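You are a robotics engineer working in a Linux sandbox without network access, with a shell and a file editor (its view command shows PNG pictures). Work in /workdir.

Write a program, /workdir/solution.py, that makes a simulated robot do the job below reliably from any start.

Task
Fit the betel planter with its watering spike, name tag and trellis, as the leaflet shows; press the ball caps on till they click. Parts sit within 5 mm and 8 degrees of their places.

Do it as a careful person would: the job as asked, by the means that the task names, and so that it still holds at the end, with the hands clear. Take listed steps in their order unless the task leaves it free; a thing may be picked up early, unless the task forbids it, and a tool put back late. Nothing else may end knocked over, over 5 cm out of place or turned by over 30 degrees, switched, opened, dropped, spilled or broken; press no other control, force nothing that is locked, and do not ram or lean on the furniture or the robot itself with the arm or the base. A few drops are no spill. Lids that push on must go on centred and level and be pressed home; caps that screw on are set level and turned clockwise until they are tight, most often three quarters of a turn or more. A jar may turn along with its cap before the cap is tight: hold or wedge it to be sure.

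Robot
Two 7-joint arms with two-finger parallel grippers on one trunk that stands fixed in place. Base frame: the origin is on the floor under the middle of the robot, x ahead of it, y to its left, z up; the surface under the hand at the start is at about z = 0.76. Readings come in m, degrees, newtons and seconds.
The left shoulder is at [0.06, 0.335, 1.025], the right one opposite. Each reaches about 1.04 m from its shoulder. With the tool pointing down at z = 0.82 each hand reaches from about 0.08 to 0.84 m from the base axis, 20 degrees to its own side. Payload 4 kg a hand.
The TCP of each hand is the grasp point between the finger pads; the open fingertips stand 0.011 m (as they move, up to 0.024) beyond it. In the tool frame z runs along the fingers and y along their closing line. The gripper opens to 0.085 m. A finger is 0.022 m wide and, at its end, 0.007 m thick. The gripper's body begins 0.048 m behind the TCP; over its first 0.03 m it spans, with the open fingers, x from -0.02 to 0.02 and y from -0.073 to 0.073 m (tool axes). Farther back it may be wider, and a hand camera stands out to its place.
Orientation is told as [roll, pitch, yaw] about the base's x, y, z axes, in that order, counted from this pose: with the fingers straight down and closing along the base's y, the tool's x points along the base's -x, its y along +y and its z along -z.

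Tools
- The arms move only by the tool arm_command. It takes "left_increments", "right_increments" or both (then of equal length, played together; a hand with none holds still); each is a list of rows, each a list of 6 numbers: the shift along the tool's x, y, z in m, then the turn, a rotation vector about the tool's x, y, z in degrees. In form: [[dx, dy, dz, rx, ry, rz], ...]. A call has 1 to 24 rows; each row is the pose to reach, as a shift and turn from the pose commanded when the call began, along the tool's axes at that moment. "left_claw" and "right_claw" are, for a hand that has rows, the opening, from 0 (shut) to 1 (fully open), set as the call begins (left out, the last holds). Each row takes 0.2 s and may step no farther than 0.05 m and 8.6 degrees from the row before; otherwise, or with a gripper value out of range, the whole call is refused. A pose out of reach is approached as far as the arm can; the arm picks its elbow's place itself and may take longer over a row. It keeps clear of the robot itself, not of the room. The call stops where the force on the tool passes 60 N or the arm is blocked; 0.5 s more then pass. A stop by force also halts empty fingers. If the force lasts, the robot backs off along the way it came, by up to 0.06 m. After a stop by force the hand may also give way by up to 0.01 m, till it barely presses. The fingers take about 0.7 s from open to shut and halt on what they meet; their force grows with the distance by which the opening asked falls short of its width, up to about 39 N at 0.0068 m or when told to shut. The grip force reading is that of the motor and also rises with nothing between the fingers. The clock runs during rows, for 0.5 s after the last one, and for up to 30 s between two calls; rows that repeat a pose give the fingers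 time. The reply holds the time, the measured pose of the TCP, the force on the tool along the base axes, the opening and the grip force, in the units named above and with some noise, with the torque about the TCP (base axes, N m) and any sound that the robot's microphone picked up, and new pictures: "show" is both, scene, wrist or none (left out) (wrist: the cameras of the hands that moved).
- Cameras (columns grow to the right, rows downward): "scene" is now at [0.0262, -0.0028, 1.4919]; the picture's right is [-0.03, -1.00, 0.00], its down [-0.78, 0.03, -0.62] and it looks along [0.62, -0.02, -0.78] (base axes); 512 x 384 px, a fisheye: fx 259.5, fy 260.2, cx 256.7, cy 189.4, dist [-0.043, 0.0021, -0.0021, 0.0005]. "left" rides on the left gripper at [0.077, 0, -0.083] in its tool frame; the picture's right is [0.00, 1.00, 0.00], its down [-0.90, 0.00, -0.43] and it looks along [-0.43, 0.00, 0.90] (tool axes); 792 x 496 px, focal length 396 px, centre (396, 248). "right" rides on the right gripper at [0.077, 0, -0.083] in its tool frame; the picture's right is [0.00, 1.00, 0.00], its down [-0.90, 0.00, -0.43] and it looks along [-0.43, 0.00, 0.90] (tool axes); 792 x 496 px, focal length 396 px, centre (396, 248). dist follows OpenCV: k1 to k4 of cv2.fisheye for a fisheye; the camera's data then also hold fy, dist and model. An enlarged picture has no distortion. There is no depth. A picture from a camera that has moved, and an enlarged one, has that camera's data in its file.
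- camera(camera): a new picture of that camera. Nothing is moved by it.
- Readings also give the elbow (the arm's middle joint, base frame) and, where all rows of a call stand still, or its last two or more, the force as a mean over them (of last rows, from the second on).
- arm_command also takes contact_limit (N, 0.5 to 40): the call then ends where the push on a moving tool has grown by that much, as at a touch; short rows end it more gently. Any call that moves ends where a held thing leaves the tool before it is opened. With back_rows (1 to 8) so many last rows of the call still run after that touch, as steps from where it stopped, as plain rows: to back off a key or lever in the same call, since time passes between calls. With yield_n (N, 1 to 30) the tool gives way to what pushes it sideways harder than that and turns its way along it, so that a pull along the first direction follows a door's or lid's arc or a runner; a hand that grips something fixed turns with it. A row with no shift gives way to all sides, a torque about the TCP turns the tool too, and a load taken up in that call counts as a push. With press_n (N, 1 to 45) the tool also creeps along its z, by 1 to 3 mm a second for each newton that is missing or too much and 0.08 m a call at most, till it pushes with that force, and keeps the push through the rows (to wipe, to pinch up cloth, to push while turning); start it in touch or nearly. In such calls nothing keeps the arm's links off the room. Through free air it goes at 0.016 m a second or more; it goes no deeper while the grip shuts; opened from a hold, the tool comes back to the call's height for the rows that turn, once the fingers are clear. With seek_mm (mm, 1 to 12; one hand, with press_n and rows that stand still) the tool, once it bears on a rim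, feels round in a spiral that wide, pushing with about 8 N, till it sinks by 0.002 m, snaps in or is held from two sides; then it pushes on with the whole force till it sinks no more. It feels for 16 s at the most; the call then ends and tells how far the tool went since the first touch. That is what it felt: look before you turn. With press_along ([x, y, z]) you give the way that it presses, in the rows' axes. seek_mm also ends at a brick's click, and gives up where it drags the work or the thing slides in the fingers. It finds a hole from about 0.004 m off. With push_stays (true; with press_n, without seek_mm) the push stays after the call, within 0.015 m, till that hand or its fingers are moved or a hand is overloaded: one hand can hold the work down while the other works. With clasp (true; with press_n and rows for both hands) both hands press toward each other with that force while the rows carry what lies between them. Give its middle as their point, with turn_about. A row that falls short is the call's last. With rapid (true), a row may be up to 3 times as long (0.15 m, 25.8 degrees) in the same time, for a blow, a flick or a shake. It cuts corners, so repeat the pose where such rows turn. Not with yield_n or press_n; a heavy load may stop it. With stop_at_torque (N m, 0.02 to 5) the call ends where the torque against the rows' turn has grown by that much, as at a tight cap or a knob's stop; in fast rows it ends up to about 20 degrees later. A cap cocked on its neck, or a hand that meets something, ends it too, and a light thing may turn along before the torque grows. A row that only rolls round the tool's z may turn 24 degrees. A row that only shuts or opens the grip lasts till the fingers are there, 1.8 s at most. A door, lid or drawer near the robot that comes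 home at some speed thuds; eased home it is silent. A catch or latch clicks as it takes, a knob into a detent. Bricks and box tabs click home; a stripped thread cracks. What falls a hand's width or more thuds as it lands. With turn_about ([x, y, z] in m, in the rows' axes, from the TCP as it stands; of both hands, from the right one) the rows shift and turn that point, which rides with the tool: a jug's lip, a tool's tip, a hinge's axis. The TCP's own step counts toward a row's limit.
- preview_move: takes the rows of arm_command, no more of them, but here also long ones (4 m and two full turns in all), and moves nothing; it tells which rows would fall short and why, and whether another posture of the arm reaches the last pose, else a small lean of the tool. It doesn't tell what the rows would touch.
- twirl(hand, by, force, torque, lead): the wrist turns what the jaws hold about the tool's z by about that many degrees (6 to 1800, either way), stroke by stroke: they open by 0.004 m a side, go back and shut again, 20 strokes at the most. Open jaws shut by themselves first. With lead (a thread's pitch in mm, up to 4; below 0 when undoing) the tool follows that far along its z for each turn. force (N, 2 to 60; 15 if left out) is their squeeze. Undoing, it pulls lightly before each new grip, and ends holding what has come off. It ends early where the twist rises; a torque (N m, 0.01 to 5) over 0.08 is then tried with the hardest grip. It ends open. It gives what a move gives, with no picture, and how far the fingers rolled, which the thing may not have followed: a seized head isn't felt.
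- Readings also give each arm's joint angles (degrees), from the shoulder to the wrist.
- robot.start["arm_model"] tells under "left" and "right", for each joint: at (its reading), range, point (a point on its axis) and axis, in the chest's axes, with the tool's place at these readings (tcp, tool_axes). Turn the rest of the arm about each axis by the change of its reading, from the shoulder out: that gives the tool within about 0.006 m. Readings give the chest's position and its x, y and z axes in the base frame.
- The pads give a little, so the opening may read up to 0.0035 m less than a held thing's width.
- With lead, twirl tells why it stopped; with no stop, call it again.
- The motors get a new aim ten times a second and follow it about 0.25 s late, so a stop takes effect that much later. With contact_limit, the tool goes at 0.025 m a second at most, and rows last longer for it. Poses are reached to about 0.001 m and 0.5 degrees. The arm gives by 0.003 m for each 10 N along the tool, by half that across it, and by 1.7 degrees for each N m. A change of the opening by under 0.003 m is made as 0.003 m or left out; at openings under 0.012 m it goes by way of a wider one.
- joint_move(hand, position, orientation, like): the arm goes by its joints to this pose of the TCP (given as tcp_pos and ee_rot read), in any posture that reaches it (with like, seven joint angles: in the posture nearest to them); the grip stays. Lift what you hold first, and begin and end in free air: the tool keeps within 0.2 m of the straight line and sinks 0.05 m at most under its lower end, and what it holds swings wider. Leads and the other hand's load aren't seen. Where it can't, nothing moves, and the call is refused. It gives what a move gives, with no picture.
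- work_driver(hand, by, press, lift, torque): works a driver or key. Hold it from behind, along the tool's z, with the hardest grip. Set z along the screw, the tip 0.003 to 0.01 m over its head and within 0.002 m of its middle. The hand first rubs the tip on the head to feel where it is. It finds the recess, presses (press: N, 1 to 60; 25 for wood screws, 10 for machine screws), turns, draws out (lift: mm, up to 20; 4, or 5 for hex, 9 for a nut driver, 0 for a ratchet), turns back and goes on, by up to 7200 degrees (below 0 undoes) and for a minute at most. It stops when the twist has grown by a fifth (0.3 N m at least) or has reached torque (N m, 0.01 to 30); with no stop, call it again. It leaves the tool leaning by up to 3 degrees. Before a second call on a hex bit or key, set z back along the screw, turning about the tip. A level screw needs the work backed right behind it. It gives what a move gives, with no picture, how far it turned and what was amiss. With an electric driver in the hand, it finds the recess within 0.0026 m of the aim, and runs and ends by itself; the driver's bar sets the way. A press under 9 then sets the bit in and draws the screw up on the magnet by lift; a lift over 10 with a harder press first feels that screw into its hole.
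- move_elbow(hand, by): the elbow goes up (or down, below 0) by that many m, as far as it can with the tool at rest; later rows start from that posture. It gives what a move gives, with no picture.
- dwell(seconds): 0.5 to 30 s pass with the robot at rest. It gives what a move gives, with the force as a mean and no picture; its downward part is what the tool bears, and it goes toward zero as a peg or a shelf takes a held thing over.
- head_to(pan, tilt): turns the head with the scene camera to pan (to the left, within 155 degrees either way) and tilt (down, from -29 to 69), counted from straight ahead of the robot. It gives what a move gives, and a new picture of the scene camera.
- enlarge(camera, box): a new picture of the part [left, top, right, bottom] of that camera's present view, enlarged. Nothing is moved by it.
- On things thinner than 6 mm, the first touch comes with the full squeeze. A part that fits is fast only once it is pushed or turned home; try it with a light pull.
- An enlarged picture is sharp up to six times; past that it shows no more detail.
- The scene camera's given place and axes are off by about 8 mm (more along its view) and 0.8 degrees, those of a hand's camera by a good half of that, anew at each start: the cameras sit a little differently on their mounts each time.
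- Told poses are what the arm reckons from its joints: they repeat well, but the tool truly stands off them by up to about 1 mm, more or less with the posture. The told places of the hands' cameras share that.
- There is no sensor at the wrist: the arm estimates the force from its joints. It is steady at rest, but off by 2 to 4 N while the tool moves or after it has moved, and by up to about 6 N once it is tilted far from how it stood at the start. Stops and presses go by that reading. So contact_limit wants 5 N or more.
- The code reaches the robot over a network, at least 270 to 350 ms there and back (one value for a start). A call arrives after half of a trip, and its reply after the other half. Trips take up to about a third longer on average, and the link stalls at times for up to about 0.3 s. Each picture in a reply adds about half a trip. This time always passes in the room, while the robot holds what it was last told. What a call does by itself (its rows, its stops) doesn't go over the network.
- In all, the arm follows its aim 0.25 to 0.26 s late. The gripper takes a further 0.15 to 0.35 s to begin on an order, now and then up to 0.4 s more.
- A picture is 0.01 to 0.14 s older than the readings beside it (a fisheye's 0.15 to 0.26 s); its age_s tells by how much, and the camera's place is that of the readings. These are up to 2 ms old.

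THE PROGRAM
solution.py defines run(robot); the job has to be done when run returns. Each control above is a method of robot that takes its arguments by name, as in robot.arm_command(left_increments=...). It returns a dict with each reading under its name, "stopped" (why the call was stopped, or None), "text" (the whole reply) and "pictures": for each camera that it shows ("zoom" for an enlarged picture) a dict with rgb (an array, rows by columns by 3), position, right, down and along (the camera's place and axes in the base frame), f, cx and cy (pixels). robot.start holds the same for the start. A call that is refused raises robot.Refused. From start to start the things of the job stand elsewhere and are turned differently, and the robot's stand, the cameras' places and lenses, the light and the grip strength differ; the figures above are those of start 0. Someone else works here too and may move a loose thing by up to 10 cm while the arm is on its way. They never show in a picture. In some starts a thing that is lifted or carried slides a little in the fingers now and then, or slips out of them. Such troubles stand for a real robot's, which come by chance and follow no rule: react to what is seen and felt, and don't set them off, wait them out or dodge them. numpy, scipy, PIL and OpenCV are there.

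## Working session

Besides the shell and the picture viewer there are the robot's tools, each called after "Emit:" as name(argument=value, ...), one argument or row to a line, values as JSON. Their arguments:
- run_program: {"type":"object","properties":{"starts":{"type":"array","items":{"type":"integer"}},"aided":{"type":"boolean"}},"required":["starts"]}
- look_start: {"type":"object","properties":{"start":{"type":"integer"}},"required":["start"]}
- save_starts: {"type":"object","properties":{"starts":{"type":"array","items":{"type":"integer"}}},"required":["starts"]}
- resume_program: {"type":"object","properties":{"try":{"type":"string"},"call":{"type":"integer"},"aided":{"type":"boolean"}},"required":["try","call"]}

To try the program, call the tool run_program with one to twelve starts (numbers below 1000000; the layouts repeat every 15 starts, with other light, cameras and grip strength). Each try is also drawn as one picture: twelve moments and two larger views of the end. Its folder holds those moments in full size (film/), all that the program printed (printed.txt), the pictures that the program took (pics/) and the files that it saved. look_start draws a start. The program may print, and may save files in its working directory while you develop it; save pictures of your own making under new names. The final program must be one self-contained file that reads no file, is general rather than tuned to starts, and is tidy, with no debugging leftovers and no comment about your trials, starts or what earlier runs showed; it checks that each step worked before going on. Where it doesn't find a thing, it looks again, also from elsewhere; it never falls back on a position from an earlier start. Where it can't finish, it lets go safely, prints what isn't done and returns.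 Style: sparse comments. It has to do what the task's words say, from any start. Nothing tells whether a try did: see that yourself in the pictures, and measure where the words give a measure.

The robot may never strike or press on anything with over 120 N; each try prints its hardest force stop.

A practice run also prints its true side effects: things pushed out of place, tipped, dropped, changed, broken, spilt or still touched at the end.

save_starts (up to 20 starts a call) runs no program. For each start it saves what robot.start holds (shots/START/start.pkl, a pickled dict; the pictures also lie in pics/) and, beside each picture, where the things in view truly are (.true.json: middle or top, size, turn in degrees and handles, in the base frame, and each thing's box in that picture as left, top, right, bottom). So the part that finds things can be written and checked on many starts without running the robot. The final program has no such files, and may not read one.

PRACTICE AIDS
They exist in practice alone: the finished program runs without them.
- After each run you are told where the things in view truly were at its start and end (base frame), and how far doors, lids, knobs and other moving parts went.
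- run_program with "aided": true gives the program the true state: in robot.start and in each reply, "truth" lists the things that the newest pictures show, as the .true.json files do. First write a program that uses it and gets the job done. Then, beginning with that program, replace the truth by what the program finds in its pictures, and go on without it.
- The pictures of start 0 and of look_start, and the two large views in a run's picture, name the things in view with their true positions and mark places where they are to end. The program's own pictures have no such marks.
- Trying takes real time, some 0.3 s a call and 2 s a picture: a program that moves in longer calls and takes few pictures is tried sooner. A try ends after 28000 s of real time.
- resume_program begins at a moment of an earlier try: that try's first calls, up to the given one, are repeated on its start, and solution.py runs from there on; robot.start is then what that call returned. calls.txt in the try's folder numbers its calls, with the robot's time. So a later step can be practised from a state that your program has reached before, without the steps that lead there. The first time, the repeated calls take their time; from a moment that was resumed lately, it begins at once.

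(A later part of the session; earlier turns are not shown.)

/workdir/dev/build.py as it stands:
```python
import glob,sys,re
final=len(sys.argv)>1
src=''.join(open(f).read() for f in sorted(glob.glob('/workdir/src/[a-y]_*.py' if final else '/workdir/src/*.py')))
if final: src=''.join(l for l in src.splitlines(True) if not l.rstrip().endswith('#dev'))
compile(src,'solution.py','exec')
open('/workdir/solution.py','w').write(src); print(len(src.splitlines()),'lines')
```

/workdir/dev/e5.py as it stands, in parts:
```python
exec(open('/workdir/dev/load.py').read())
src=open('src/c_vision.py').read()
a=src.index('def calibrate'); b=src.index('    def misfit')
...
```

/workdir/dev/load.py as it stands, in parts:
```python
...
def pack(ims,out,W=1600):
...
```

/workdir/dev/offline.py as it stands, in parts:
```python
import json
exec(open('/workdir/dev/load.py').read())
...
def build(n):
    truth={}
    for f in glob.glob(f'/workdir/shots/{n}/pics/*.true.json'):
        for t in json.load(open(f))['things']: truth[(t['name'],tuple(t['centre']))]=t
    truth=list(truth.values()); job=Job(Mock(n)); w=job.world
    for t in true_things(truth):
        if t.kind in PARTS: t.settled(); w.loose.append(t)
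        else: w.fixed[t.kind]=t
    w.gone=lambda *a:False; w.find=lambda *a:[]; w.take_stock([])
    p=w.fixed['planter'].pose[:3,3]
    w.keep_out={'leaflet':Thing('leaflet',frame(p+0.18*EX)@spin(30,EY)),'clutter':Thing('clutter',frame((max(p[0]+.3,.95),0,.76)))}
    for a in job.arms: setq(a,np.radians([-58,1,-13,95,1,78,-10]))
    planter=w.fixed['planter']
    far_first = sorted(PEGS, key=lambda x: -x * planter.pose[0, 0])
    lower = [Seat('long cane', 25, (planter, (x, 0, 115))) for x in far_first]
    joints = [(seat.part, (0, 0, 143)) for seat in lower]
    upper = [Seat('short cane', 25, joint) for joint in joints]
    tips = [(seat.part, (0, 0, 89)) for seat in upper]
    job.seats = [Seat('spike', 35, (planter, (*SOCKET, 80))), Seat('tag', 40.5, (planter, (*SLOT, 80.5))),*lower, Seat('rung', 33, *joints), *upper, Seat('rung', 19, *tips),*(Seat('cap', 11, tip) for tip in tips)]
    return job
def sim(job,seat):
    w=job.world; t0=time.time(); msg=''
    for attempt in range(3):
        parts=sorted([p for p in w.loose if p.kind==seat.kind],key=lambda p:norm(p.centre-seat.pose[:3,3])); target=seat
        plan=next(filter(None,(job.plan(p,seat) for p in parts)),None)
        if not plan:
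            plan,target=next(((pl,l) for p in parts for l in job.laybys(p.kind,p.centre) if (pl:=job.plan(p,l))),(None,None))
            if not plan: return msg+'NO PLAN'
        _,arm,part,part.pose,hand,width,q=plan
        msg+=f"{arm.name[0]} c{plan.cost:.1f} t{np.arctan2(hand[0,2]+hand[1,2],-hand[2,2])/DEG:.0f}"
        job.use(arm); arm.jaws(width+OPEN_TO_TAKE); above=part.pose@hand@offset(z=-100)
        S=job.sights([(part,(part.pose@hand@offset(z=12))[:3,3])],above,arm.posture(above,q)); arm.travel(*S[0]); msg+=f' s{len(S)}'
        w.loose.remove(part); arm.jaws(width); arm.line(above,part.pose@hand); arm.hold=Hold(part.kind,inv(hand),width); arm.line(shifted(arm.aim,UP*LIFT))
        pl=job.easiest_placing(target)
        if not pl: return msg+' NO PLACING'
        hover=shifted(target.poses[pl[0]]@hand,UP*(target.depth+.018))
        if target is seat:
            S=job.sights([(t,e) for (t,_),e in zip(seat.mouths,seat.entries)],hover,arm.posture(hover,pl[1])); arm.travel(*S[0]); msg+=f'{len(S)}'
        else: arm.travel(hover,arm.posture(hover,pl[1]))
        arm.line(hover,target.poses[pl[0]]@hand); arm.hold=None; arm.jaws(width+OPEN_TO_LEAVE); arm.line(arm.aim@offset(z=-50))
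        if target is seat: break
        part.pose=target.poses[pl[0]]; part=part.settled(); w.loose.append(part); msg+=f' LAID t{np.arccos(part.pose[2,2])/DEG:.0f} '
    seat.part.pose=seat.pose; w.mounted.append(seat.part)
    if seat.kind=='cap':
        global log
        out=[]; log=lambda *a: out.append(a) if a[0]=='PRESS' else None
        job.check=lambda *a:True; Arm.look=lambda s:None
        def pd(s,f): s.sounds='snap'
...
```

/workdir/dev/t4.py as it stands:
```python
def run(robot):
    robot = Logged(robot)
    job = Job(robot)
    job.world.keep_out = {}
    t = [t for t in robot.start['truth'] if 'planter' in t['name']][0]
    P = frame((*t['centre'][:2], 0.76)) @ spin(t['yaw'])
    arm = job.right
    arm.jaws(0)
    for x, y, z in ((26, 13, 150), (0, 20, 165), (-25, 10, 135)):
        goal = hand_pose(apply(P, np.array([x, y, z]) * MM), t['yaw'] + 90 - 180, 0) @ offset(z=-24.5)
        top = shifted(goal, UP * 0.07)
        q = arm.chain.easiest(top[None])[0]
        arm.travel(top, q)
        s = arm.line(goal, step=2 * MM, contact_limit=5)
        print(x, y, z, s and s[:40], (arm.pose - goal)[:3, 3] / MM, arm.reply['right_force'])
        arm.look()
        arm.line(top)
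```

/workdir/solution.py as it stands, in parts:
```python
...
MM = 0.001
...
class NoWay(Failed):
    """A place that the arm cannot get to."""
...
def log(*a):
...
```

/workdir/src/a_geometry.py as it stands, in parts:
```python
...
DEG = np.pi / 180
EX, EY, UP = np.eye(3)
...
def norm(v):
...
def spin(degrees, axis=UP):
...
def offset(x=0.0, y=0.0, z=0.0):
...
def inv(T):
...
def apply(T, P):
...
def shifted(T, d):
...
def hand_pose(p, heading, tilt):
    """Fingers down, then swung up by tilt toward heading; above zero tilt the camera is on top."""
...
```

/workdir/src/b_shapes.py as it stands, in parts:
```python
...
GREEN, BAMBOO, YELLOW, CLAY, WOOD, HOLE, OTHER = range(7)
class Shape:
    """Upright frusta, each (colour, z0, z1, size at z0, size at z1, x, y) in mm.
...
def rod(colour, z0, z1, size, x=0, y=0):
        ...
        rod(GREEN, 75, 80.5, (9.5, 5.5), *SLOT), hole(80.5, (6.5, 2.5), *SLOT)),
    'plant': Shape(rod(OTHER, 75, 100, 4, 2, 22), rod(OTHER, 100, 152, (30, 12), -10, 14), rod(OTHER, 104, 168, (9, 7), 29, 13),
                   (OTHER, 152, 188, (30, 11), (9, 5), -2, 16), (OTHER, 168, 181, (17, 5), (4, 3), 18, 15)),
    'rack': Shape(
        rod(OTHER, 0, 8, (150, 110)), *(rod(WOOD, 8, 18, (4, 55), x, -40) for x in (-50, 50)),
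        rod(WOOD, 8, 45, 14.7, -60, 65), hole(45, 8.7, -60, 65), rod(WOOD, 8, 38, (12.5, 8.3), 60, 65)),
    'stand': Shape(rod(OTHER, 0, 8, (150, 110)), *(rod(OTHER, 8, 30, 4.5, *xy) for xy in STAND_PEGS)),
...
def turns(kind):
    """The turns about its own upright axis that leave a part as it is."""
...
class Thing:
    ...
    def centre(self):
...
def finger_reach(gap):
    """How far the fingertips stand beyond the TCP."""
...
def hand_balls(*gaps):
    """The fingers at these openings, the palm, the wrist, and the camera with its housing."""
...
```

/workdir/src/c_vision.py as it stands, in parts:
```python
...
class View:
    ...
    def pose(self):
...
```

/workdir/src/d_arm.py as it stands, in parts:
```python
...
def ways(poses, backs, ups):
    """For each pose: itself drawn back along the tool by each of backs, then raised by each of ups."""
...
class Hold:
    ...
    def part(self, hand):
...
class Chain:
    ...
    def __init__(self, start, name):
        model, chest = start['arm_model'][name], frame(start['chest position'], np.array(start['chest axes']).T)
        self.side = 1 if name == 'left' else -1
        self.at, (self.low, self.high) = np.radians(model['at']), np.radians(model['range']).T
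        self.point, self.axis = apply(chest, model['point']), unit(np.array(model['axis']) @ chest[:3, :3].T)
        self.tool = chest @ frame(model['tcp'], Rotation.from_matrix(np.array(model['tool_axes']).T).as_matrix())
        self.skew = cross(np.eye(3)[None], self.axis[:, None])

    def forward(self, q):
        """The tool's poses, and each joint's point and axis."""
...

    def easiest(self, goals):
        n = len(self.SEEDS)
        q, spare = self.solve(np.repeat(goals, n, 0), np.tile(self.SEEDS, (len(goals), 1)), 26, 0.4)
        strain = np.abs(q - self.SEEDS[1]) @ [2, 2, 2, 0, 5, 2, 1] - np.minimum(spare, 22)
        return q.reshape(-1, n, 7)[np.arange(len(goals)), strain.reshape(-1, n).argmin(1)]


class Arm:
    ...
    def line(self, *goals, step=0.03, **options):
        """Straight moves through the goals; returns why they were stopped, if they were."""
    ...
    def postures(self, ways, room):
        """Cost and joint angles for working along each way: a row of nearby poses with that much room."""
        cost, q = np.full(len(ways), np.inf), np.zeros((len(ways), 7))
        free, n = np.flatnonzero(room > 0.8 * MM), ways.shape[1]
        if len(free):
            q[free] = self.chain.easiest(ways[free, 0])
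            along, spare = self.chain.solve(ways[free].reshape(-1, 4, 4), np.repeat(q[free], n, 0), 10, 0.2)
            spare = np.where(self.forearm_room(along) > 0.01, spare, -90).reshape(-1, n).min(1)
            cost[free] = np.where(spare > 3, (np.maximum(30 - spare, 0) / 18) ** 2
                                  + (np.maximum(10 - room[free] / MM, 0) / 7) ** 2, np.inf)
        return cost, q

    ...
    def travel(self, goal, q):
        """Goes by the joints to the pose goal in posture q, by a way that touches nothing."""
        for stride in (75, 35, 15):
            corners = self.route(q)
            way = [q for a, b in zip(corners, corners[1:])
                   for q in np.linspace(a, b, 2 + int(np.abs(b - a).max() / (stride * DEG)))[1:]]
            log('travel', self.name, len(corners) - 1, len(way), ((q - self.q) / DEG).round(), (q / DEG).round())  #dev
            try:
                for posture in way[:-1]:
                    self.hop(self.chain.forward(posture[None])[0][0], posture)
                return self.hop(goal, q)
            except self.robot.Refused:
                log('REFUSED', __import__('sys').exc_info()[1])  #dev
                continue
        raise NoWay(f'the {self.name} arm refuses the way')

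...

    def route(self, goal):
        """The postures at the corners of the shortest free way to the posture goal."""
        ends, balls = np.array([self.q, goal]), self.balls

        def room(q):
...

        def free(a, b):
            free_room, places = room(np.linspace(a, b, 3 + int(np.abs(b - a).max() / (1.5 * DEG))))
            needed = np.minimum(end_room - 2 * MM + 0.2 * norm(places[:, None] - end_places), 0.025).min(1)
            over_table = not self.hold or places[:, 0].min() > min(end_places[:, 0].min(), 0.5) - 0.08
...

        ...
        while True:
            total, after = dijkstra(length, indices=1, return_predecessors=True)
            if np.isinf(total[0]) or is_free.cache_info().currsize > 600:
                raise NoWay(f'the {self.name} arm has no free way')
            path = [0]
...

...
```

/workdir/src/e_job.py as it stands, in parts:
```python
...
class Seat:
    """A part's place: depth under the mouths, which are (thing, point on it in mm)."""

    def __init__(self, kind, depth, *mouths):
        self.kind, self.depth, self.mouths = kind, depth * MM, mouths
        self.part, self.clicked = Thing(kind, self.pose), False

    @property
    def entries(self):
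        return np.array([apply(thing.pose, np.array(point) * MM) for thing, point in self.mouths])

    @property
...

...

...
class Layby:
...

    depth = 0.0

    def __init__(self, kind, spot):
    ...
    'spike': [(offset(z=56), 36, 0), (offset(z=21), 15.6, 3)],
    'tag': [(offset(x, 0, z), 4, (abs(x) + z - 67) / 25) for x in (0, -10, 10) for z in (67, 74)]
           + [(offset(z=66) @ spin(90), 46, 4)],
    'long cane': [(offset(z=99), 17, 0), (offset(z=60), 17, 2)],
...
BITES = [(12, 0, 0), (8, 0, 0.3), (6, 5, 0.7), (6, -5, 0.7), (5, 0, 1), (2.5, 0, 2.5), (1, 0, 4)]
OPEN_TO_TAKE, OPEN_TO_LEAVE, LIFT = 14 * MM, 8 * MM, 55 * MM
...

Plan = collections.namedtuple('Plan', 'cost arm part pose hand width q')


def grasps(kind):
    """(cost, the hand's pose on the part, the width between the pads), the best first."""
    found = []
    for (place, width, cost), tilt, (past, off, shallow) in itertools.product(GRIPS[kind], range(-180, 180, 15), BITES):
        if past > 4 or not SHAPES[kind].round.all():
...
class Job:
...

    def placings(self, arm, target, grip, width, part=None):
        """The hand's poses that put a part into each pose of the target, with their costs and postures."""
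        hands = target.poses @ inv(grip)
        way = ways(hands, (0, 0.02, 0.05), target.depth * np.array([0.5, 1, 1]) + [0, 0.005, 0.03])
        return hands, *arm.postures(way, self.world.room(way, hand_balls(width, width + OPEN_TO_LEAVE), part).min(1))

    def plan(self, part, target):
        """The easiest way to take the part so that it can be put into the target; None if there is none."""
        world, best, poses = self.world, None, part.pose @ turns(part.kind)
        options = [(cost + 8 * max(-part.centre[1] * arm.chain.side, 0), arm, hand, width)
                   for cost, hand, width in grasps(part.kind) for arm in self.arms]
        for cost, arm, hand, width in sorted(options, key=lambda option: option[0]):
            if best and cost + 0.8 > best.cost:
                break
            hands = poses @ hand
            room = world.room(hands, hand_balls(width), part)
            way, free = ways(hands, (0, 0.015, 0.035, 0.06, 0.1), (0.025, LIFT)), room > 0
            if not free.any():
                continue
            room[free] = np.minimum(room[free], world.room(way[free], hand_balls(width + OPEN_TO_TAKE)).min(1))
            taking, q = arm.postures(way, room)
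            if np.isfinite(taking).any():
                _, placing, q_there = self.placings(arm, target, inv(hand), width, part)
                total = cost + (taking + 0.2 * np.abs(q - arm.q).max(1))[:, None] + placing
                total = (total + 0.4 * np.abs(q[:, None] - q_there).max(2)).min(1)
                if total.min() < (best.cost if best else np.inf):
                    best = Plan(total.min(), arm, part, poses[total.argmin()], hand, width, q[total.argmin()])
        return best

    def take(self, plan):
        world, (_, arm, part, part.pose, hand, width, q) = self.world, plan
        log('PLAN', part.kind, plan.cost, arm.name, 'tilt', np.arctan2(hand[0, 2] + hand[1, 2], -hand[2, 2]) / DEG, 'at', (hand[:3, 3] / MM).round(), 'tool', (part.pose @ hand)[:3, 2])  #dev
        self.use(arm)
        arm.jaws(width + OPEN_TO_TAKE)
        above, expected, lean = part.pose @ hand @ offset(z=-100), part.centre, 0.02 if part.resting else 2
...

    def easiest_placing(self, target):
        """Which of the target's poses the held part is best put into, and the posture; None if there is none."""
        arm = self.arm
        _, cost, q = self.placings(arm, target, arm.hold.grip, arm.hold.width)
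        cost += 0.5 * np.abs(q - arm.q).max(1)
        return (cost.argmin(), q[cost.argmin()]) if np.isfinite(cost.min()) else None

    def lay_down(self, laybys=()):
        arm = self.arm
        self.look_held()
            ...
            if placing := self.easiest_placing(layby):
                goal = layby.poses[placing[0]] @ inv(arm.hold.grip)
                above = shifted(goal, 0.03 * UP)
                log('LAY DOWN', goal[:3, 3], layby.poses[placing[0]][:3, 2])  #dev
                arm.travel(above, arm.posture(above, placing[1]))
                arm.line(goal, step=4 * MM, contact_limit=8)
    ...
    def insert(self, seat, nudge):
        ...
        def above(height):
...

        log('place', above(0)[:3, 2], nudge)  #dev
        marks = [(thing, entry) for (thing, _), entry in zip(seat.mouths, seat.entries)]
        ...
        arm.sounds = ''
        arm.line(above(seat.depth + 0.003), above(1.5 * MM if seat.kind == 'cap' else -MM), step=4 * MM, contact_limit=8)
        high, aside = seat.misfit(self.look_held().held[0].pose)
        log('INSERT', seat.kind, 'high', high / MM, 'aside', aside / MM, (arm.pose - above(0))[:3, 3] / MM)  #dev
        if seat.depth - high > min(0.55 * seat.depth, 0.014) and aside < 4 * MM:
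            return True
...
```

Emit:
run_program(
  starts=[10],
  aided=true,
)

```text
start 10: the program crashed; ended at 18 s after 9 calls; force stops 0; side effects: none; picture: runs/017_start10/film.png
truly, at the start (base frame, m): betel planter middle [0.653, 0.004, 0.854], turned 39.0 degrees; long cane middle [0.618, 0.43, 0.839], turned -89.0 degrees; rung middle [0.521, -0.349, 0.782], turned -93.0 degrees; short cane middle [0.528, 0.429, 0.812], turned -89.0 degrees; long cane middle [0.619, 0.345, 0.839], turned -89.0 degrees; rung middle [0.581, -0.351, 0.782], turned -93.0 degrees; short cane middle [0.529, 0.344, 0.812], turned -89.0 degrees; watering spike middle [0.689, -0.415, 0.802], turned -93.0 degrees; name tag middle [0.653, -0.415, 0.807], turned -93.0 degrees; ball cap middle [0.484, 0.446, 0.78], turned -97.0 degrees; ball cap middle [0.567, 0.215, 0.78], turned 108.0 degrees; cane board middle [0.559, 0.344, 0.775], turned -89.0 degrees
truly, at the end (base frame, m): betel planter middle [0.653, 0.004, 0.854], turned 39.0 degrees; long cane middle [0.618, 0.43, 0.839], turned -89.0 degrees; rung middle [0.521, -0.349, 0.782], turned -93.0 degrees; short cane middle [0.528, 0.429, 0.812], turned -89.0 degrees; long cane middle [0.619, 0.345, 0.839], turned -89.0 degrees; rung middle [0.581, -0.351, 0.782], turned -93.0 degrees; short cane middle [0.529, 0.344, 0.812], turned -89.0 degrees; ball cap middle [0.484, 0.446, 0.78], turned -97.0 degrees; ball cap middle [0.567, 0.215, 0.78], turned 108.0 degrees; cane board middle [0.559, 0.344, 0.775], turned -89.0 degrees; leaflet middle [0.921, 0.036, 0.893], turned -90.0 degrees
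Traceback (most recent call last):
  File "solution.py", line 1521, in run
    arm.travel(top, q)
    ~~~~~~~~~~^^^^^^^^
  File "solution.py", line 780, in travel
    raise NoWay(f'the {self.name} arm refuses the way')
<run_path>.NoWay: the right arm refuses the way
```

```bash
cd /workdir && cat runs/017_start10/printed.txt | head -3; cut -c1-330 runs/017_start10/log.txt
```

```text
Traceback (most recent call last):
[  1     2s] travel right 1 4 [  -5.   59.  -17.  -78.   18.   17. -226.] [ 31.  67. -18.   2.  18. 109. -82.]
[  5    13s] REFUSED it found no way there; nothing moved
[  5    13s] travel right 1 2 [ -1.  15.  -6. -19.   6.   4. -57.] [ 31.  67. -18.   2.  18. 109. -82.]
[  7    16s] REFUSED it found no way there; nothing moved
[  7    16s] travel right 1 2 [ -1.   7.  -9.  -9.   9.   2. -29.] [ 31.  67. -18.   2.  18. 109. -82.]
[  9    18s] REFUSED it found no way there; nothing moved
```

```bash
cd /workdir && python - <<'EOF'
def sub(path, old, new, count=1):
    s=open(path).read(); assert old in s, (path, old[:50]); open(path,'w').write(s.replace(old,new,count))
d='src/d_arm.py'
sub(d,'''        for stride in (75, 35, 15):
            corners = self.route(q)
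''','''        for margin, stride in ((0.025, 75), (0.014, 35), (0.006, 15)):
            corners = self.route(q, margin)
            if corners is None:
                continue
''')
sub(d,"log('travel', self.name, len(corners) - 1,","log('travel', self.name, round(margin / MM), len(corners) - 1,")
sub(d,"arm refuses the way')","arm has no free way')")
sub(d,'''    def route(self, goal):
        """The postures at the corners of the shortest free way to the posture goal."""''','''    def route(self, goal, margin):
        """The postures at the corners of the shortest way to the posture goal that keeps this margin, if any."""''')
sub(d,"end_places), 0.025).min(1)","end_places), margin).min(1)")
sub(d,'''is_free.cache_info().currsize > 600:
                raise NoWay(f'the {self.name} arm has no free way')''','''is_free.cache_info().currsize > 400:
                return None''')
sub('dev/t4.py',"t['yaw'] + 90 - 180, 0)","20, 35)")
EOF
python dev/build.py && cat dev/t4.py >> solution.py
```

```text
1508 lines
```

Emit:
run_program(
  starts=[10],
  aided=true,
)

```text
start 10: the program ran to its end; ended at 40 s after 16 calls; force stops 0; side effects: none; picture: runs/018_start10/film.png
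truly, at the start (base frame, m): betel planter middle [0.653, 0.004, 0.854], turned 39.0 degrees; long cane middle [0.618, 0.43, 0.839], turned -89.0 degrees; rung middle [0.521, -0.349, 0.782], turned -93.0 degrees; short cane middle [0.528, 0.429, 0.812], turned -89.0 degrees; long cane middle [0.619, 0.345, 0.839], turned -89.0 degrees; rung middle [0.581, -0.351, 0.782], turned -93.0 degrees; short cane middle [0.529, 0.344, 0.812], turned -89.0 degrees; watering spike middle [0.689, -0.415, 0.802], turned -93.0 degrees; name tag middle [0.653, -0.415, 0.807], turned -93.0 degrees; ball cap middle [0.484, 0.446, 0.78], turned -97.0 degrees; ball cap middle [0.567, 0.215, 0.78], turned 108.0 degrees; cane board middle [0.559, 0.344, 0.775], turned -89.0 degrees
truly, at the end (base frame, m): betel planter middle [0.653, 0.004, 0.854], turned 39.0 degrees; long cane middle [0.618, 0.43, 0.839], turned -89.0 degrees; rung middle [0.521, -0.349, 0.782], turned -93.0 degrees; short cane middle [0.528, 0.429, 0.812], turned -89.0 degrees; long cane middle [0.619, 0.345, 0.839], turned -89.0 degrees; rung middle [0.581, -0.351, 0.782], turned -93.0 degrees; short cane middle [0.529, 0.344, 0.812], turned -89.0 degrees; watering spike middle [0.689, -0.415, 0.802], turned -93.0 degrees; name tag middle [0.653, -0.415, 0.807], turned -93.0 degrees; ball cap middle [0.484, 0.446, 0.78], turned -97.0 degrees; ball cap middle [0.567, 0.215, 0.78], turned 108.0 degrees; cane board middle [0.559, 0.344, 0.775], turned -89.0 degrees; leaflet middle [0.921, 0.036, 0.893], turned -90.0 degrees; rung board middle [0.591, -0.352, 0.782], turned -93.0 degrees; steel cup of fennel seeds middle [0.88, -0.3, 0.78], turned -90.0 degrees
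26 13 150 stopped in row 21 (right hand): the forc [-0.32 -0.26 36.43] [-0.1, 0.5, -1.0]
0 20 165 stopped in row 3 (right hand): the force [-0.21 -0.14 24.13] [-0.7, -0.3, -0.3]
-25 10 135 stopped in row 24 (right hand): the forc [ 0.03 -0.23 27.83] [0.4, 0.4, -1.4]
```

```bash
cd /workdir && cat > dev/o3.py <<'EOF'
import warnings; warnings.simplefilter('ignore')
exec(open('/workdir/dev/offline.py').read().split("if __name__")[0])
for n in (10,5,12):
  job=build(n); w=job.world; sim(job,job.seats[0]); seat=job.seats[1]; part=[p for p in w.loose if p.kind=='tag'][0]
  print(n,part.centre,part.pose[:3,0], seat.pose[:3,3])
  for place,width in ((offset(z=66)@spin(90),46),(offset(z=72)@spin(90),46),(offset(10,0,74),4)):
   for tilt in (-30,-15,0,15,30,45):
    hand=place@hand_pose((0,0,0),0,tilt)@offset(0,0,10-finger_reach(width*MM)/MM); out=[]
    for arm in job.arms:
        hands=part.pose@turns('tag')@hand; way=ways(hands,(0,.015,.035,.06,.1),(.025,LIFT)); room=w.room(way,hand_balls(width*MM+OPEN_TO_TAKE)).min(1)
        tk,_=arm.postures(way,room); hs,pl,_=job.placings(arm,seat,inv(hand),width*MM,part)
        r2=w.room(ways(hs,(0,.02,.05),(0.02,)),hand_balls(width*MM,width*MM+OPEN_TO_LEAVE)).min(1)
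        out.append(f'{tk.round(1)} {pl.round(1)}')
    print(width,place[2,3],tilt,'room take',(room/MM).round(),'place',(r2/MM).round(),*out)
EOF
python dev/o3.py
```

```text
10 [ 0.65 -0.41  0.81] [-0.05 -1.    0.  ] [ 0.7 -0.   0.8]
46 0.066 -30 room take [7. 7.] place [-22.  14.] [inf inf] [inf inf] [inf 0.2] [inf inf]
46 0.066 -15 room take [7. 7.] place [-1. 14.] [inf inf] [inf inf] [inf 0.3] [inf inf]
46 0.066 0 room take [7. 7.] place [6. 3.] [inf inf] [inf inf] [0.2 0.6] [inf inf]
46 0.066 15 room take [7. 7.] place [ 8. -4.] [inf inf] [inf inf] [0.2 inf] [inf inf]
46 0.066 30 room take [7. 7.] place [ 14. -22.] [inf inf] [inf inf] [0.2 inf] [inf inf]
46 0.066 45 room take [7. 7.] place [ 14. -19.] [inf inf] [inf inf] [0.9 inf] [inf inf]
46 0.07200000000000001 -30 room take [7. 7.] place [-16.  17.] [inf inf] [inf inf] [inf 0.2] [inf inf]
46 0.07200000000000001 -15 room take [7. 7.] place [ 3. 17.] [inf inf] [1.3 inf] [inf 0.3] [inf inf]
46 0.07200000000000001 0 room take [7. 7.] place [9. 9.] [inf inf] [inf inf] [0.2 0.6] [inf inf]
46 0.07200000000000001 15 room take [7. 7.] place [14.  0.] [inf inf] [inf inf] [0.2 inf] [inf inf]
46 0.07200000000000001 30 room take [7. 7.] place [ 17. -16.] [inf inf] [inf inf] [0.2 inf] [inf inf]
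46 0.07200000000000001 45 room take [7. 7.] place [ 17. -17.] [inf inf] [inf inf] [0.9 inf] [inf inf]
4 0.074 -30 room take [7. 7.] place [ 14. -16.] [inf inf] [inf inf] [0.2 0.2] [inf inf]
4 0.074 -15 room take [7. 7.] place [  5. -15.] [inf inf] [inf inf] [0.2 0.2] [inf inf]
4 0.074 0 room take [7. 7.] place [ -9. -10.] [inf inf] [inf inf] [0.2 0.2] [inf inf]
4 0.074 15 room take [7. 7.] place [-12.  -9.] [inf inf] [inf inf] [0.2 0.2] [inf inf]
4 0.074 30 room take [7. 7.] place [-16.  -1.] [inf inf] [inf inf] [0.2 0.2] [inf inf]
4 0.074 45 room take [7. 7.] place [-16.   5.] [inf inf] [inf inf] [0.2 0.6] [inf inf]
5 [ 0.69 -0.25  0.81] [ 0.05 -1.    0.  ] [0.75 0.1  0.8 ]
46 0.066 -30 room take [7. 7.] place [-22.  14.] [inf inf] [inf inf] [inf 0.2] [inf inf]
46 0.066 -15 room take [7. 7.] place [-1. 14.] [inf inf] [inf inf] [inf 0.2] [inf inf]
46 0.066 0 room take [7. 7.] place [6. 3.] [inf inf] [inf inf] [0.2 0.6] [inf inf]
46 0.066 15 room take [7. 7.] place [ 8. -4.] [inf inf] [inf inf] [0.2 inf] [inf inf]
46 0.066 30 room take [7. 7.] place [ 14. -22.] [inf inf] [inf inf] [0.2 inf] [inf inf]
46 0.066 45 room take [7. 7.] place [ 14. -19.] [1.4 inf] [inf inf] [0.5 inf] [inf inf]
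46 0.07200000000000001 -30 room take [7. 7.] place [-16.  17.] [inf inf] [inf inf] [inf 0.2] [inf inf]
46 0.07200000000000001 -15 room take [7. 7.] place [ 3. 17.] [inf inf] [1.8 inf] [inf 0.2] [inf inf]
46 0.07200000000000001 0 room take [7. 7.] place [9. 9.] [inf inf] [inf inf] [0.2 0.6] [inf inf]
46 0.07200000000000001 15 room take [7. 7.] place [14.  0.] [inf inf] [inf inf] [0.2 inf] [inf inf]
46 0.07200000000000001 30 room take [7. 7.] place [ 17. -16.] [inf inf] [inf inf] [0.2 inf] [inf inf]
46 0.07200000000000001 45 room take [7. 7.] place [ 17. -17.] [1.5 inf] [inf inf] [0.5 inf] [inf inf]
4 0.074 -30 room take [7. 7.] place [ 14. -16.] [inf inf] [inf inf] [0.2 1.1] [inf inf]
4 0.074 -15 room take [7. 7.] place [  5. -15.] [inf inf] [inf inf] [0.2 0.3] [inf inf]
4 0.074 0 room take [7. 7.] place [ -9. -10.] [inf inf] [inf inf] [0.2 0.2] [inf inf]
4 0.074 15 room take [7. 7.] place [-12.  -9.] [inf inf] [inf inf] [0.2 0.2] [inf inf]
4 0.074 30 room take [7. 7.] place [-16.  -1.] [inf inf] [inf inf] [0.7 0.2] [inf inf]
4 0.074 45 room take [7. 7.] place [-16.   5.] [1.8 inf] [inf inf] [inf 0.2] [inf inf]
12 [ 0.62 -0.28  0.81] [-0.02 -1.    0.  ] [0.7  0.06 0.8 ]
46 0.066 -30 room take [7. 7.] place [-22.  14.] [inf inf] [inf inf] [inf 0.2] [inf inf]
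46 0.066 -15 room take [7. 7.] place [-1. 14.] [inf inf] [inf inf] [1.  0.4] [inf inf]
46 0.066 0 room take [7. 7.] place [6. 3.] [inf inf] [inf inf] [0.2 0.2] [inf inf]
46 0.066 15 room take [7. 7.] place [ 8. -4.] [inf inf] [inf inf] [0.2 1.5] [inf inf]
46 0.066 30 room take [7. 7.] place [ 14. -22.] [inf inf] [inf inf] [0.2 inf] [inf inf]
46 0.066 45 room take [7. 7.] place [ 14. -19.] [0.4 inf] [inf inf] [1.7 inf] [inf inf]
46 0.07200000000000001 -30 room take [7. 7.] place [-16.  17.] [inf inf] [inf inf] [inf 0.2] [inf inf]
46 0.07200000000000001 -15 room take [7. 7.] place [ 3. 17.] [inf inf] [1.2 inf] [1.2 0.2] [inf inf]
46 0.07200000000000001 0 room take [7. 7.] place [9. 9.] [inf inf] [inf inf] [0.2 0.2] [inf inf]
46 0.07200000000000001 15 room take [7. 7.] place [14.  0.] [inf inf] [inf inf] [0.2 1.6] [inf inf]
46 0.07200000000000001 30 room take [7. 7.] place [ 17. -16.] [inf inf] [inf inf] [0.2 inf] [inf inf]
46 0.07200000000000001 45 room take [7. 7.] place [ 17. -17.] [0.4 inf] [inf inf] [1.7 inf] [inf inf]
4 0.074 -30 room take [7. 7.] place [ 14. -16.] [inf inf] [inf inf] [0.2 0.2] [inf inf]
4 0.074 -15 room take [7. 7.] place [  5. -15.] [inf inf] [inf inf] [0.2 0.2] [inf inf]
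4 0.074 0 room take [7. 7.] place [ -9. -10.] [inf inf] [inf inf] [0.2 0.2] [inf inf]
4 0.074 15 room take [7. 7.] place [-12.  -9.] [inf inf] [inf inf] [0.2 0.2] [inf inf]
4 0.074 30 room take [7. 7.] place [-16.  -1.] [inf inf] [inf inf] [0.2 0.2] [inf inf]
4 0.074 45 room take [7. 7.] place [-16.   5.] [0.4 inf] [inf inf] [0.3 0.2] [inf inf]
```

```bash
cd /workdir && cat > dev/o4.py <<'EOF'
import warnings; warnings.simplefilter('ignore')
exec(open('/workdir/dev/offline.py').read().split("if __name__")[0])
job=build(10); w=job.world; sim(job,job.seats[0]); seat=job.seats[1]
c=job.right.chain; P=c.forward(np.zeros((1,7)))[1][0]; print(norm(np.diff(P,axis=0)), norm(c.forward(np.zeros((1,7)))[0][0][:3,3]-P[5]), c.low/DEG, c.high/DEG)
for x,z,past in ((10,74,8),(16,74,8),(20,75,6)):
  print('x',x,'z',z,'past',past)
  for tilt in (0,-10,-15,-20,-30,-45):
    hand=offset(x,0,z)@hand_pose((0,0,0),0,tilt)@offset(0,0,past-finger_reach(4*MM)/MM)
    H=np.array([shifted(seat.pose@hand,UP*h*MM) for h in (0,10,15,20,25,30)])
    print(' ',tilt,(inv(w.fixed['planter'].pose)@H[0])[:3,2],(w.room(H,hand_balls(4*MM,10*MM))/MM).round())
EOF
python dev/o4.py
```

```text
[0.13 0.21 0.21 0.21 0.11 0.17] 0.3095003180643558 [-175. -126. -175.    2. -175. -117. -175.] [175. 126. 175. 145. 175. 117. 175.]
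x 10 z 74 past 8
  0 [ 0.  0. -1.] [-7.  1.  1.  4.  8. 12.]
  -10 [-0.17  0.   -0.98] [ 1.  3.  4.  6. 10. 14.]
  -15 [-0.26  0.   -0.97] [ 6.  6.  6.  8. 11. 15.]
  -20 [-0.34  0.   -0.94] [ 9.  9.  9. 11. 13. 16.]
  -30 [-0.5   0.   -0.87] [15. 15. 15. 16. 18. 19.]
  -45 [-0.71  0.   -0.71] [13. 21. 24. 24. 24. 24.]
x 16 z 74 past 8
  0 [ 0.  0. -1.] [-3.  2.  3.  5.  9. 13.]
  -10 [-0.17  0.   -0.98] [ 7.  8.  8. 10. 13. 16.]
  -15 [-0.26  0.   -0.97] [11. 11. 11. 13. 15. 18.]
  -20 [-0.34  0.   -0.94] [14. 14. 14. 16. 18. 20.]
  -30 [-0.5   0.   -0.87] [17. 21. 21. 21. 22. 24.]
  -45 [-0.71  0.   -0.71] [13. 20. 23. 27. 27. 27.]
x 20 z 75 past 6
  0 [ 0.  0. -1.] [ 2.  5.  6.  9. 13. 17.]
  -10 [-0.17  0.   -0.98] [11. 11. 13. 15. 18. 20.]
  -15 [-0.26  0.   -0.97] [15. 15. 16. 18. 20. 22.]
  -20 [-0.34  0.   -0.94] [18. 18. 19. 21. 22. 24.]
  -30 [-0.5   0.   -0.87] [17. 22. 24. 26. 27. 28.]
  -45 [-0.71  0.   -0.71] [14. 20. 24. 26. 29. 29.]
```

```bash
cd /workdir && sed -i 's/for tilt in (0,-10,-15,-20,-30,-45)/for tilt in (10,15,20,30,45)/; s/for x,z,past in .*/for x,z,past in ((10,74,8),(18,74,7),(0,74,7),(-18,74,7)):/; s/(0,10,15,20,25,30)/(0,10,15,20,25,30,34)/' dev/o4.py && python dev/o4.py | tail -24
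```

```text
x 10 z 74 past 8
  10 [ 0.17 -0.   -0.98] [-8. -2.  1.  3.  6.  9. 11.]
  15 [ 0.26 -0.   -0.97] [-11.  -3.  -2.  -0.   4.   8.   9.]
  20 [ 0.34 -0.   -0.94] [-12.  -4.  -2.  -1.   2.   6.   7.]
  30 [ 0.5  -0.   -0.87] [-15. -13. -11.  -7.  -4.  -2.  -0.]
  45 [ 0.71 -0.   -0.71] [-16. -15. -15. -14. -13.  -9.  -5.]
x 18 z 74 past 7
  10 [ 0.17 -0.   -0.98] [-8.  1.  1.  4.  7. 12. 15.]
  15 [ 0.26 -0.   -0.97] [-8. -0.  1.  3.  6. 10. 13.]
  20 [ 0.34 -0.   -0.94] [-12.  -3.  -1.   0.   4.   8.  10.]
  30 [ 0.5  -0.   -0.87] [-14.  -8.  -5.  -3.  -1.   2.   5.]
  45 [ 0.71 -0.   -0.71] [-16. -15. -15. -14. -13.  -8.  -4.]
x 0 z 74 past 7
  10 [ 0.17 -0.   -0.98] [-9. -3. -2.  1.  5.  7.  9.]
  15 [ 0.26 -0.   -0.97] [-11.  -5.  -3.  -1.   1.   4.   7.]
  20 [ 0.34 -0.   -0.94] [-14. -10.  -5.  -4.  -2.   1.   4.]
  30 [ 0.5  -0.   -0.87] [-15. -13. -11.  -6.  -4.  -3.  -0.]
  45 [ 0.71 -0.   -0.71] [-16. -14. -12. -10.  -5.  -5.  -4.]
x -18 z 74 past 7
  10 [ 0.17 -0.   -0.98] [-13.  -6.  -4.  -3.  -1.   3.   6.]
  15 [ 0.26 -0.   -0.97] [-14.  -8.  -4.  -3.  -2.   2.   6.]
  20 [ 0.34 -0.   -0.94] [-13.  -7.  -5.  -4.  -3.   0.   4.]
  30 [ 0.5  -0.   -0.87] [-12.  -7.  -5.  -4.  -2.   0.   2.]
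  45 [ 0.71 -0.   -0.71] [-11.  -7.  -6.  -4.  -1.   2.   3.]
```

```bash
cd /workdir && cat > dev/ed.py <<'EOF'
def sub(path, old, new, count=1):
    path='/workdir/src/'+{'a':'a_geometry','b':'b_shapes','c':'c_vision','d':'d_arm','e':'e_job','z':'z_dev'}[path]+'.py'
    s=open(path).read(); assert old in s, (path, old[:60]); open(path,'w').write(s.replace(old,new,count))
def between(path, start, end, new):
    path='/workdir/src/'+{'a':'a_geometry','b':'b_shapes','c':'c_vision','d':'d_arm','e':'e_job','z':'z_dev'}[path]+'.py'
    s=open(path).read(); i=s.index(start); j=s.index(end,i) if end else len(s); open(path,'w').write(s[:i]+new+s[j:])
EOF
python - <<'EOF'
exec(open('/workdir/dev/ed.py').read())
between('b',"    'plant': Shape(","    'rack': Shape(","""    'plant': Shape(
        rod(OTHER, 75, 100, 4, 2, 22), rod(OTHER, 100, 152, (30, 12), -10, 14), rod(OTHER, 104, 168, (9, 7), 29, 13),
        (OTHER, 152, 168, (26, 10.5), (20, 9), -4, 16), rod(OTHER, 168, 176, (22, 7.5), 7, 17),
        rod(OTHER, 176, 183, (16, 6), 4, 18.5), rod(OTHER, 183, 188, (6, 3), -1, 19)),
""")
sub('d','''        self.skew = cross''','''        self.wrist = apply(inv(self.tool), self.point[5])
        self.span = norm(self.point[3] - self.point[1]) + norm(self.point[5] - self.point[3])
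        self.skew = cross''')
sub('d','''    def easiest(self, goals):''','''    def within_reach(self, goals):
        return norm(goals[..., :3, :3] @ self.wrist + goals[..., :3, 3] - self.point[1]) < self.span

    def easiest(self, goals):''')
sub('d',"free, n = np.flatnonzero(room > 0.8 * MM), ways.shape[1]","free, n = np.flatnonzero((room > 0.8 * MM) & self.chain.within_reach(ways).all(1)), ways.shape[1]")
sub('e','''    """A part's place: depth under the mouths, which are (thing, point on it in mm)."""

    def __init__(self, kind, depth, *mouths):
        self.kind, self.depth, self.mouths = kind, depth * MM, mouths
''','''    """A part's place: depth under the mouths, which are (thing, point on it in mm).

    The part is let go at one of the heights shy above its place; the tag slides home where the leaves bar the hand.
    """

    def __init__(self, kind, depth, *mouths):
        self.kind, self.depth, self.mouths = kind, depth * MM, mouths
        self.shy = MM * np.array({'tag': [-1, 12, 20, 26], 'spike': [-1, 14], 'cap': [1.5]}.get(kind, [-1]))
''')
sub('e',"    depth = 0.0\n","    depth, shy = 0.0, np.zeros(1)\n")
sub('e',"""    'tag': [(offset(x, 0, z), 4, (abs(x) + z - 67) / 25) for x in (0, -10, 10) for z in (67, 74)]
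           + [(offset(z=66) @ spin(90), 46, 4)],""","""    'tag': [(offset(x, 0, 68 + abs(x) / 3), 4, abs(x) / 20) for x in (0, -10, 10, -18, 18)]
           + [(offset(z=68) @ spin(90), 46, 5)],""")
sub('e',"range(-180, 180, 15), BITES)","range(-180, 180, 10), BITES)")
between('e',"    def placings(self","    def take(self",'''    def placings(self, arm, target, grip, width, part=None):
        """Cost and posture for putting a part into each pose of the target, for each height of letting go."""
        seated, ups = target.poses @ inv(grip), target.depth + np.array([0.005, 0.02])
        way = np.vstack([np.concatenate([ways(shifted(seated, UP * shy), (0, 0.02, 0.05), ((target.depth - shy) / 2,)),
                                         ways(seated, (), ups)], 1) for shy in target.shy])
        near, room = arm.chain.within_reach(way).all(1), np.zeros(len(way))
        room[near] = self.world.room(way[near], hand_balls(width, width + OPEN_TO_LEAVE), part).min(1)
        cost, q = arm.postures(way, room)
        return cost + np.repeat(target.shy, len(seated)) / 0.02, q

    def plan(self, part, target):
        """The easiest way to take the part so that it can be put into the target; None if there is none."""
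        world, best, poses = self.world, None, part.pose @ turns(part.kind)
        options = [(cost + 8 * max(-part.centre[1] * arm.chain.side, 0), arm, hand, width)
                   for cost, hand, width in grasps(part.kind) for arm in self.arms]
        for cost, arm, hand, width in sorted(options, key=lambda option: option[0]):
            if best and cost + 0.8 > best.cost:
                break
            way = ways(poses @ hand, (0, 0.015, 0.035, 0.06, 0.1), (0.025, LIFT))
            room = world.room(way[:, 0], hand_balls(width), part) * arm.chain.within_reach(way).all(1)
            if room.max() <= 0:
                continue
            placing, q_there = self.placings(arm, target, inv(hand), width, part)
            if np.isinf(placing).all():
                continue
            room[room > 0] = np.minimum(room[room > 0], world.room(way[room > 0], hand_balls(width + OPEN_TO_TAKE)).min(1))
            taking, q = arm.postures(way, room)
            total = cost + (taking + 0.2 * np.abs(q - arm.q).max(1))[:, None] + placing
            total = (total + 0.4 * np.abs(q[:, None] - q_there).max(2)).min(1)
            if total.min() < (best.cost if best else np.inf):
                best = Plan(total.min(), arm, part, poses[total.argmin()], hand, width, q[total.argmin()])
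        return best

''')
between('e',"    def easiest_placing","    def lay_down",'''    def easiest_placing(self, target):
        """Which of the target's poses the held part is best put into, from what height, in what posture; or None."""
        arm = self.arm
        cost, q = self.placings(arm, target, arm.hold.grip, arm.hold.width)
        cost += 0.5 * np.abs(q - arm.q).max(1)
        shy, pose = divmod(cost.argmin(), len(target.poses))
        return Placing(pose, target.shy[shy], q[cost.argmin()]) if np.isfinite(cost.min()) else None

''')
sub('e',"pose hand width q')\n","pose hand width q')\nPlacing = collections.namedtuple('Placing', 'pose shy q')\n")
sub('e',"placing[0]","placing.pose",9); sub('e',"placing[1]","placing.q",9)
sub('e',"above(1.5 * MM if seat.kind == 'cap' else -MM)","above(placing.shy)")
sub('e',"min(0.55 * seat.depth, 0.014)","min(0.55 * seat.depth, 0.0115)")
sub('e',"log('place', above(0)[:3, 2], nudge)","log('place', above(0)[:3, 2], nudge, 'shy', placing.shy / MM)")
s=open('/workdir/dev/offline.py').read()
s=s.replace("pl[1]","pl.q").replace("arm.line(hover,target.poses[pl[0]]@hand)","msg+=f' h{pl.shy/MM:.0f}' if pl.shy>2*MM else ''; arm.line(hover,shifted(target.poses[pl[0]]@hand,UP*pl.shy))").replace("import json","import json,warnings; warnings.simplefilter('ignore')")
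s=s.replace("    truth=list(truth.values())","""    if os.path.exists(f'/workdir/runs/014_start{n}/log.pkl'):
        for r in pickle.load(open(f'/workdir/runs/014_start{n}/log.pkl','rb')):
            for t in r['truth']:
                if not any(k[0]==t['name'] and norm(np.array(k[1])-t['centre'])<.02 for k in truth): truth[(t['name'],tuple(t['centre']))]=t
    truth=list(truth.values())""").replace("import json,","import os,json,")
s=s.replace('''msg+=f"{arm.name[0]} c{plan.cost:.1f}''','''msg+=f"{arm.name[0]}{'W' if width>.04 else ''} c{plan.cost:.1f}''')
open('/workdir/dev/offline.py','w').write(s)
EOF
export OMP_NUM_THREADS=1; (timeout 550 python dev/offline.py 0 1 2 3 4 5 6 7 > /tmp/o1.txt 2>&1 &) ; timeout 550 python dev/offline.py 8 9 10 11 12 13 14 > /tmp/o2.txt 2>&1; sleep 40; cat /tmp/o1.txt /tmp/o2.txt | sed -E 's/ s2[24]//g; s/\| (long |short):l c[012]\.[0-9] t-?[0-9]+ [0-9]s //g'
```

```text
0 [ 0.61 -0.05] -61 spike:r c0.9 t10 1s | tag:r c1.8 t10 3s | rung:r c1.8 t10 1s | rung:r c4.6 t50 2s | cap:l c4.9 t-70 Pr15 7s | cap:l c4.5 t70 Pl15 4s
1 [0.65 0.05] 134 spike:r c3.0 t10 h14 8s | tag:l c5.6 t50 4s | rung:l c4.3 t20 1s | rung:l c3.8 t20 1s | cap:l c4.4 t60 Pl30 6s | cap:l c6.2 t140 s2 LAID t96 l c4.3 t90 Pl15 9s
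2 [0.71 0.14] -68 spike:r c4.2 t50 6s | tag:rW c6.1 t20 3s | rung:l c3.8 t30 1s | rung:l c2.7 t30 1s | cap:l c5.1 t100 Pl30 4s | cap:NO PLAN
3 [0.76 0.03] -17 spike:r c1.4 t30 2s | tag:rW c7.2 t40 2s | rung:r c4.1 t40 2s | rung:r c3.9 t50 3s | cap:l c4.4 t60 Pl45 4s | cap:l c4.7 t90 Pl30 4s
4 [0.63 0.06] -150 spike:r c2.1 t40 3s | tag:r c1.9 t20 3s | rung:r c2.5 t20 2s | rung:r c2.6 t20 1s | cap:l c4.2 t-50 Pl30 3s | cap:l c4.8 t-70 Pl15 5s
5 [0.71 0.11] 34 spike:r c1.7 t30 2s | tag:r c6.3 t30 h26 8s | rung:r c2.8 t30 1s | rung:r c3.0 t40 1s | cap:l c4.6 t70 Pl30 4s | cap:l c4.9 t90 Pl15 4s
6 [0.66 0.16] -16 spike:l c0.8 t10 1s | tag:rW c6.5 t30 7s | rung:l c3.0 t20 1s | rung:l c2.8 t10 1s | cap:l c4.4 t-50 Pl30 3s | cap:l c4.6 t60 Pl15 3s
7 [0.6  0.06] -139 spike:r c1.4 t20 2s | tag:r c2.0 t40 3s | rung:r c2.0 t10 1s | rung:r c2.3 t20 2s | cap:l c4.9 t80 Pl15 4s | cap:l c3.2 t40 Pl15 2s
8 [0.59 0.  ] -35 spike:r c0.6 t10 1s | tag:r c1.9 t10 s21 2s | rung:r c1.8 t10 1s | rung:r c2.4 t30 2s | cap:l c4.2 t-50 Pl30 3s | cap:l c4.5 t70 Pl15 5s
9 [0.71 0.05] 0 spike:r c1.2 t20 1s | tag:r c5.6 t-20 h26 7s | rung:r c2.7 t30 1s | rung:r c2.9 t40 2s | cap:l c4.8 t100 s21 Pl45 3s | cap:l c4.3 t-40 Pl15 2s
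10 [0.65 0.  ] 39 spike:r c1.6 t0 s21 3s | tag:r c4.7 t20 h26 8s | rung:r c2.5 t20 2s | rung:r c2.4 t20 1s | cap:l c4.1 t-50 Pl30 3s | cap:l c3.9 t-40 Pr15 3s
11 [0.67 0.14] 127 spike:l c2.2 t10 h14 5s | tag:l c3.6 t40 2s | rung:l c2.5 t10 1s | rung:l c2.9 t20 1s | cap:l c4.9 t80 Pl30 6s | cap:l c5.0 t-100 Pl15 5s
12 [0.66 0.08] 18 spike:r c3.3 t70 5s | tag:r c5.1 t20 h26 9s | rung:r c2.7 t20 2s | rung:r c2.6 t30 2s | cap:l c4.7 t90 Pl30 3s | cap:l c4.7 t90 Pl15 4s
13 [0.65 0.16] -20 spike:r c1.0 t20 1s | tag:rW c6.6 t30 9s | long :NO PLAN | rung:l c3.3 t20 1s | rung:l c2.9 t10 1s | cap:l c2.8 t-40 Pl30 2s | cap:l c8.7 t-110 Pl15 4s
14 [0.66 0.15] -93 spike:r c1.4 t30 1s | tag:r c1.9 t40 2s | rung:r c2.8 t40 1s | rung:r c2.5 t50 1s | cap:l c5.5 t100 Pl15 5s | cap:l c5.0 t60 Pl15 6s
```

```bash
cd /workdir && cat > dev/o5.py <<'EOF'
exec(open('/workdir/dev/offline.py').read().split("if __name__")[0])
job=build(2); w=job.world
print([(p.centre,p.pose[:3,2]) for p in w.loose if p.kind=='cap'])
for r in pickle.load(open('runs/014_start2/log.pkl','rb')):
    for t in r['truth']:
        if t['name']=='leaflet': L=t
print(L)
ims=[r['pictures']['left']['rgb'] for r in pickle.load(open('runs/014_start2/log.pkl','rb')) if 'left' in r['pictures']]
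pack(ims[1:5],'/tmp/s.png')
EOF
python dev/o5.py
```

```text
[(array([0.62, 0.59, 0.78]), array([-0.05,  0.99, -0.1 ]))]Traceback (most recent call last):
  File "/workdir/dev/o5.py", line 4, in <module>
    for r in pickle.load(open('runs/014_start2/log.pkl','rb')):
                         ~~~~^^^^^^^^^^^^^^^^^^^^^^^^^^^^^^^^
FileNotFoundError: [Errno 2] No such file or directory: 'runs/014_start2/log.pkl'
```

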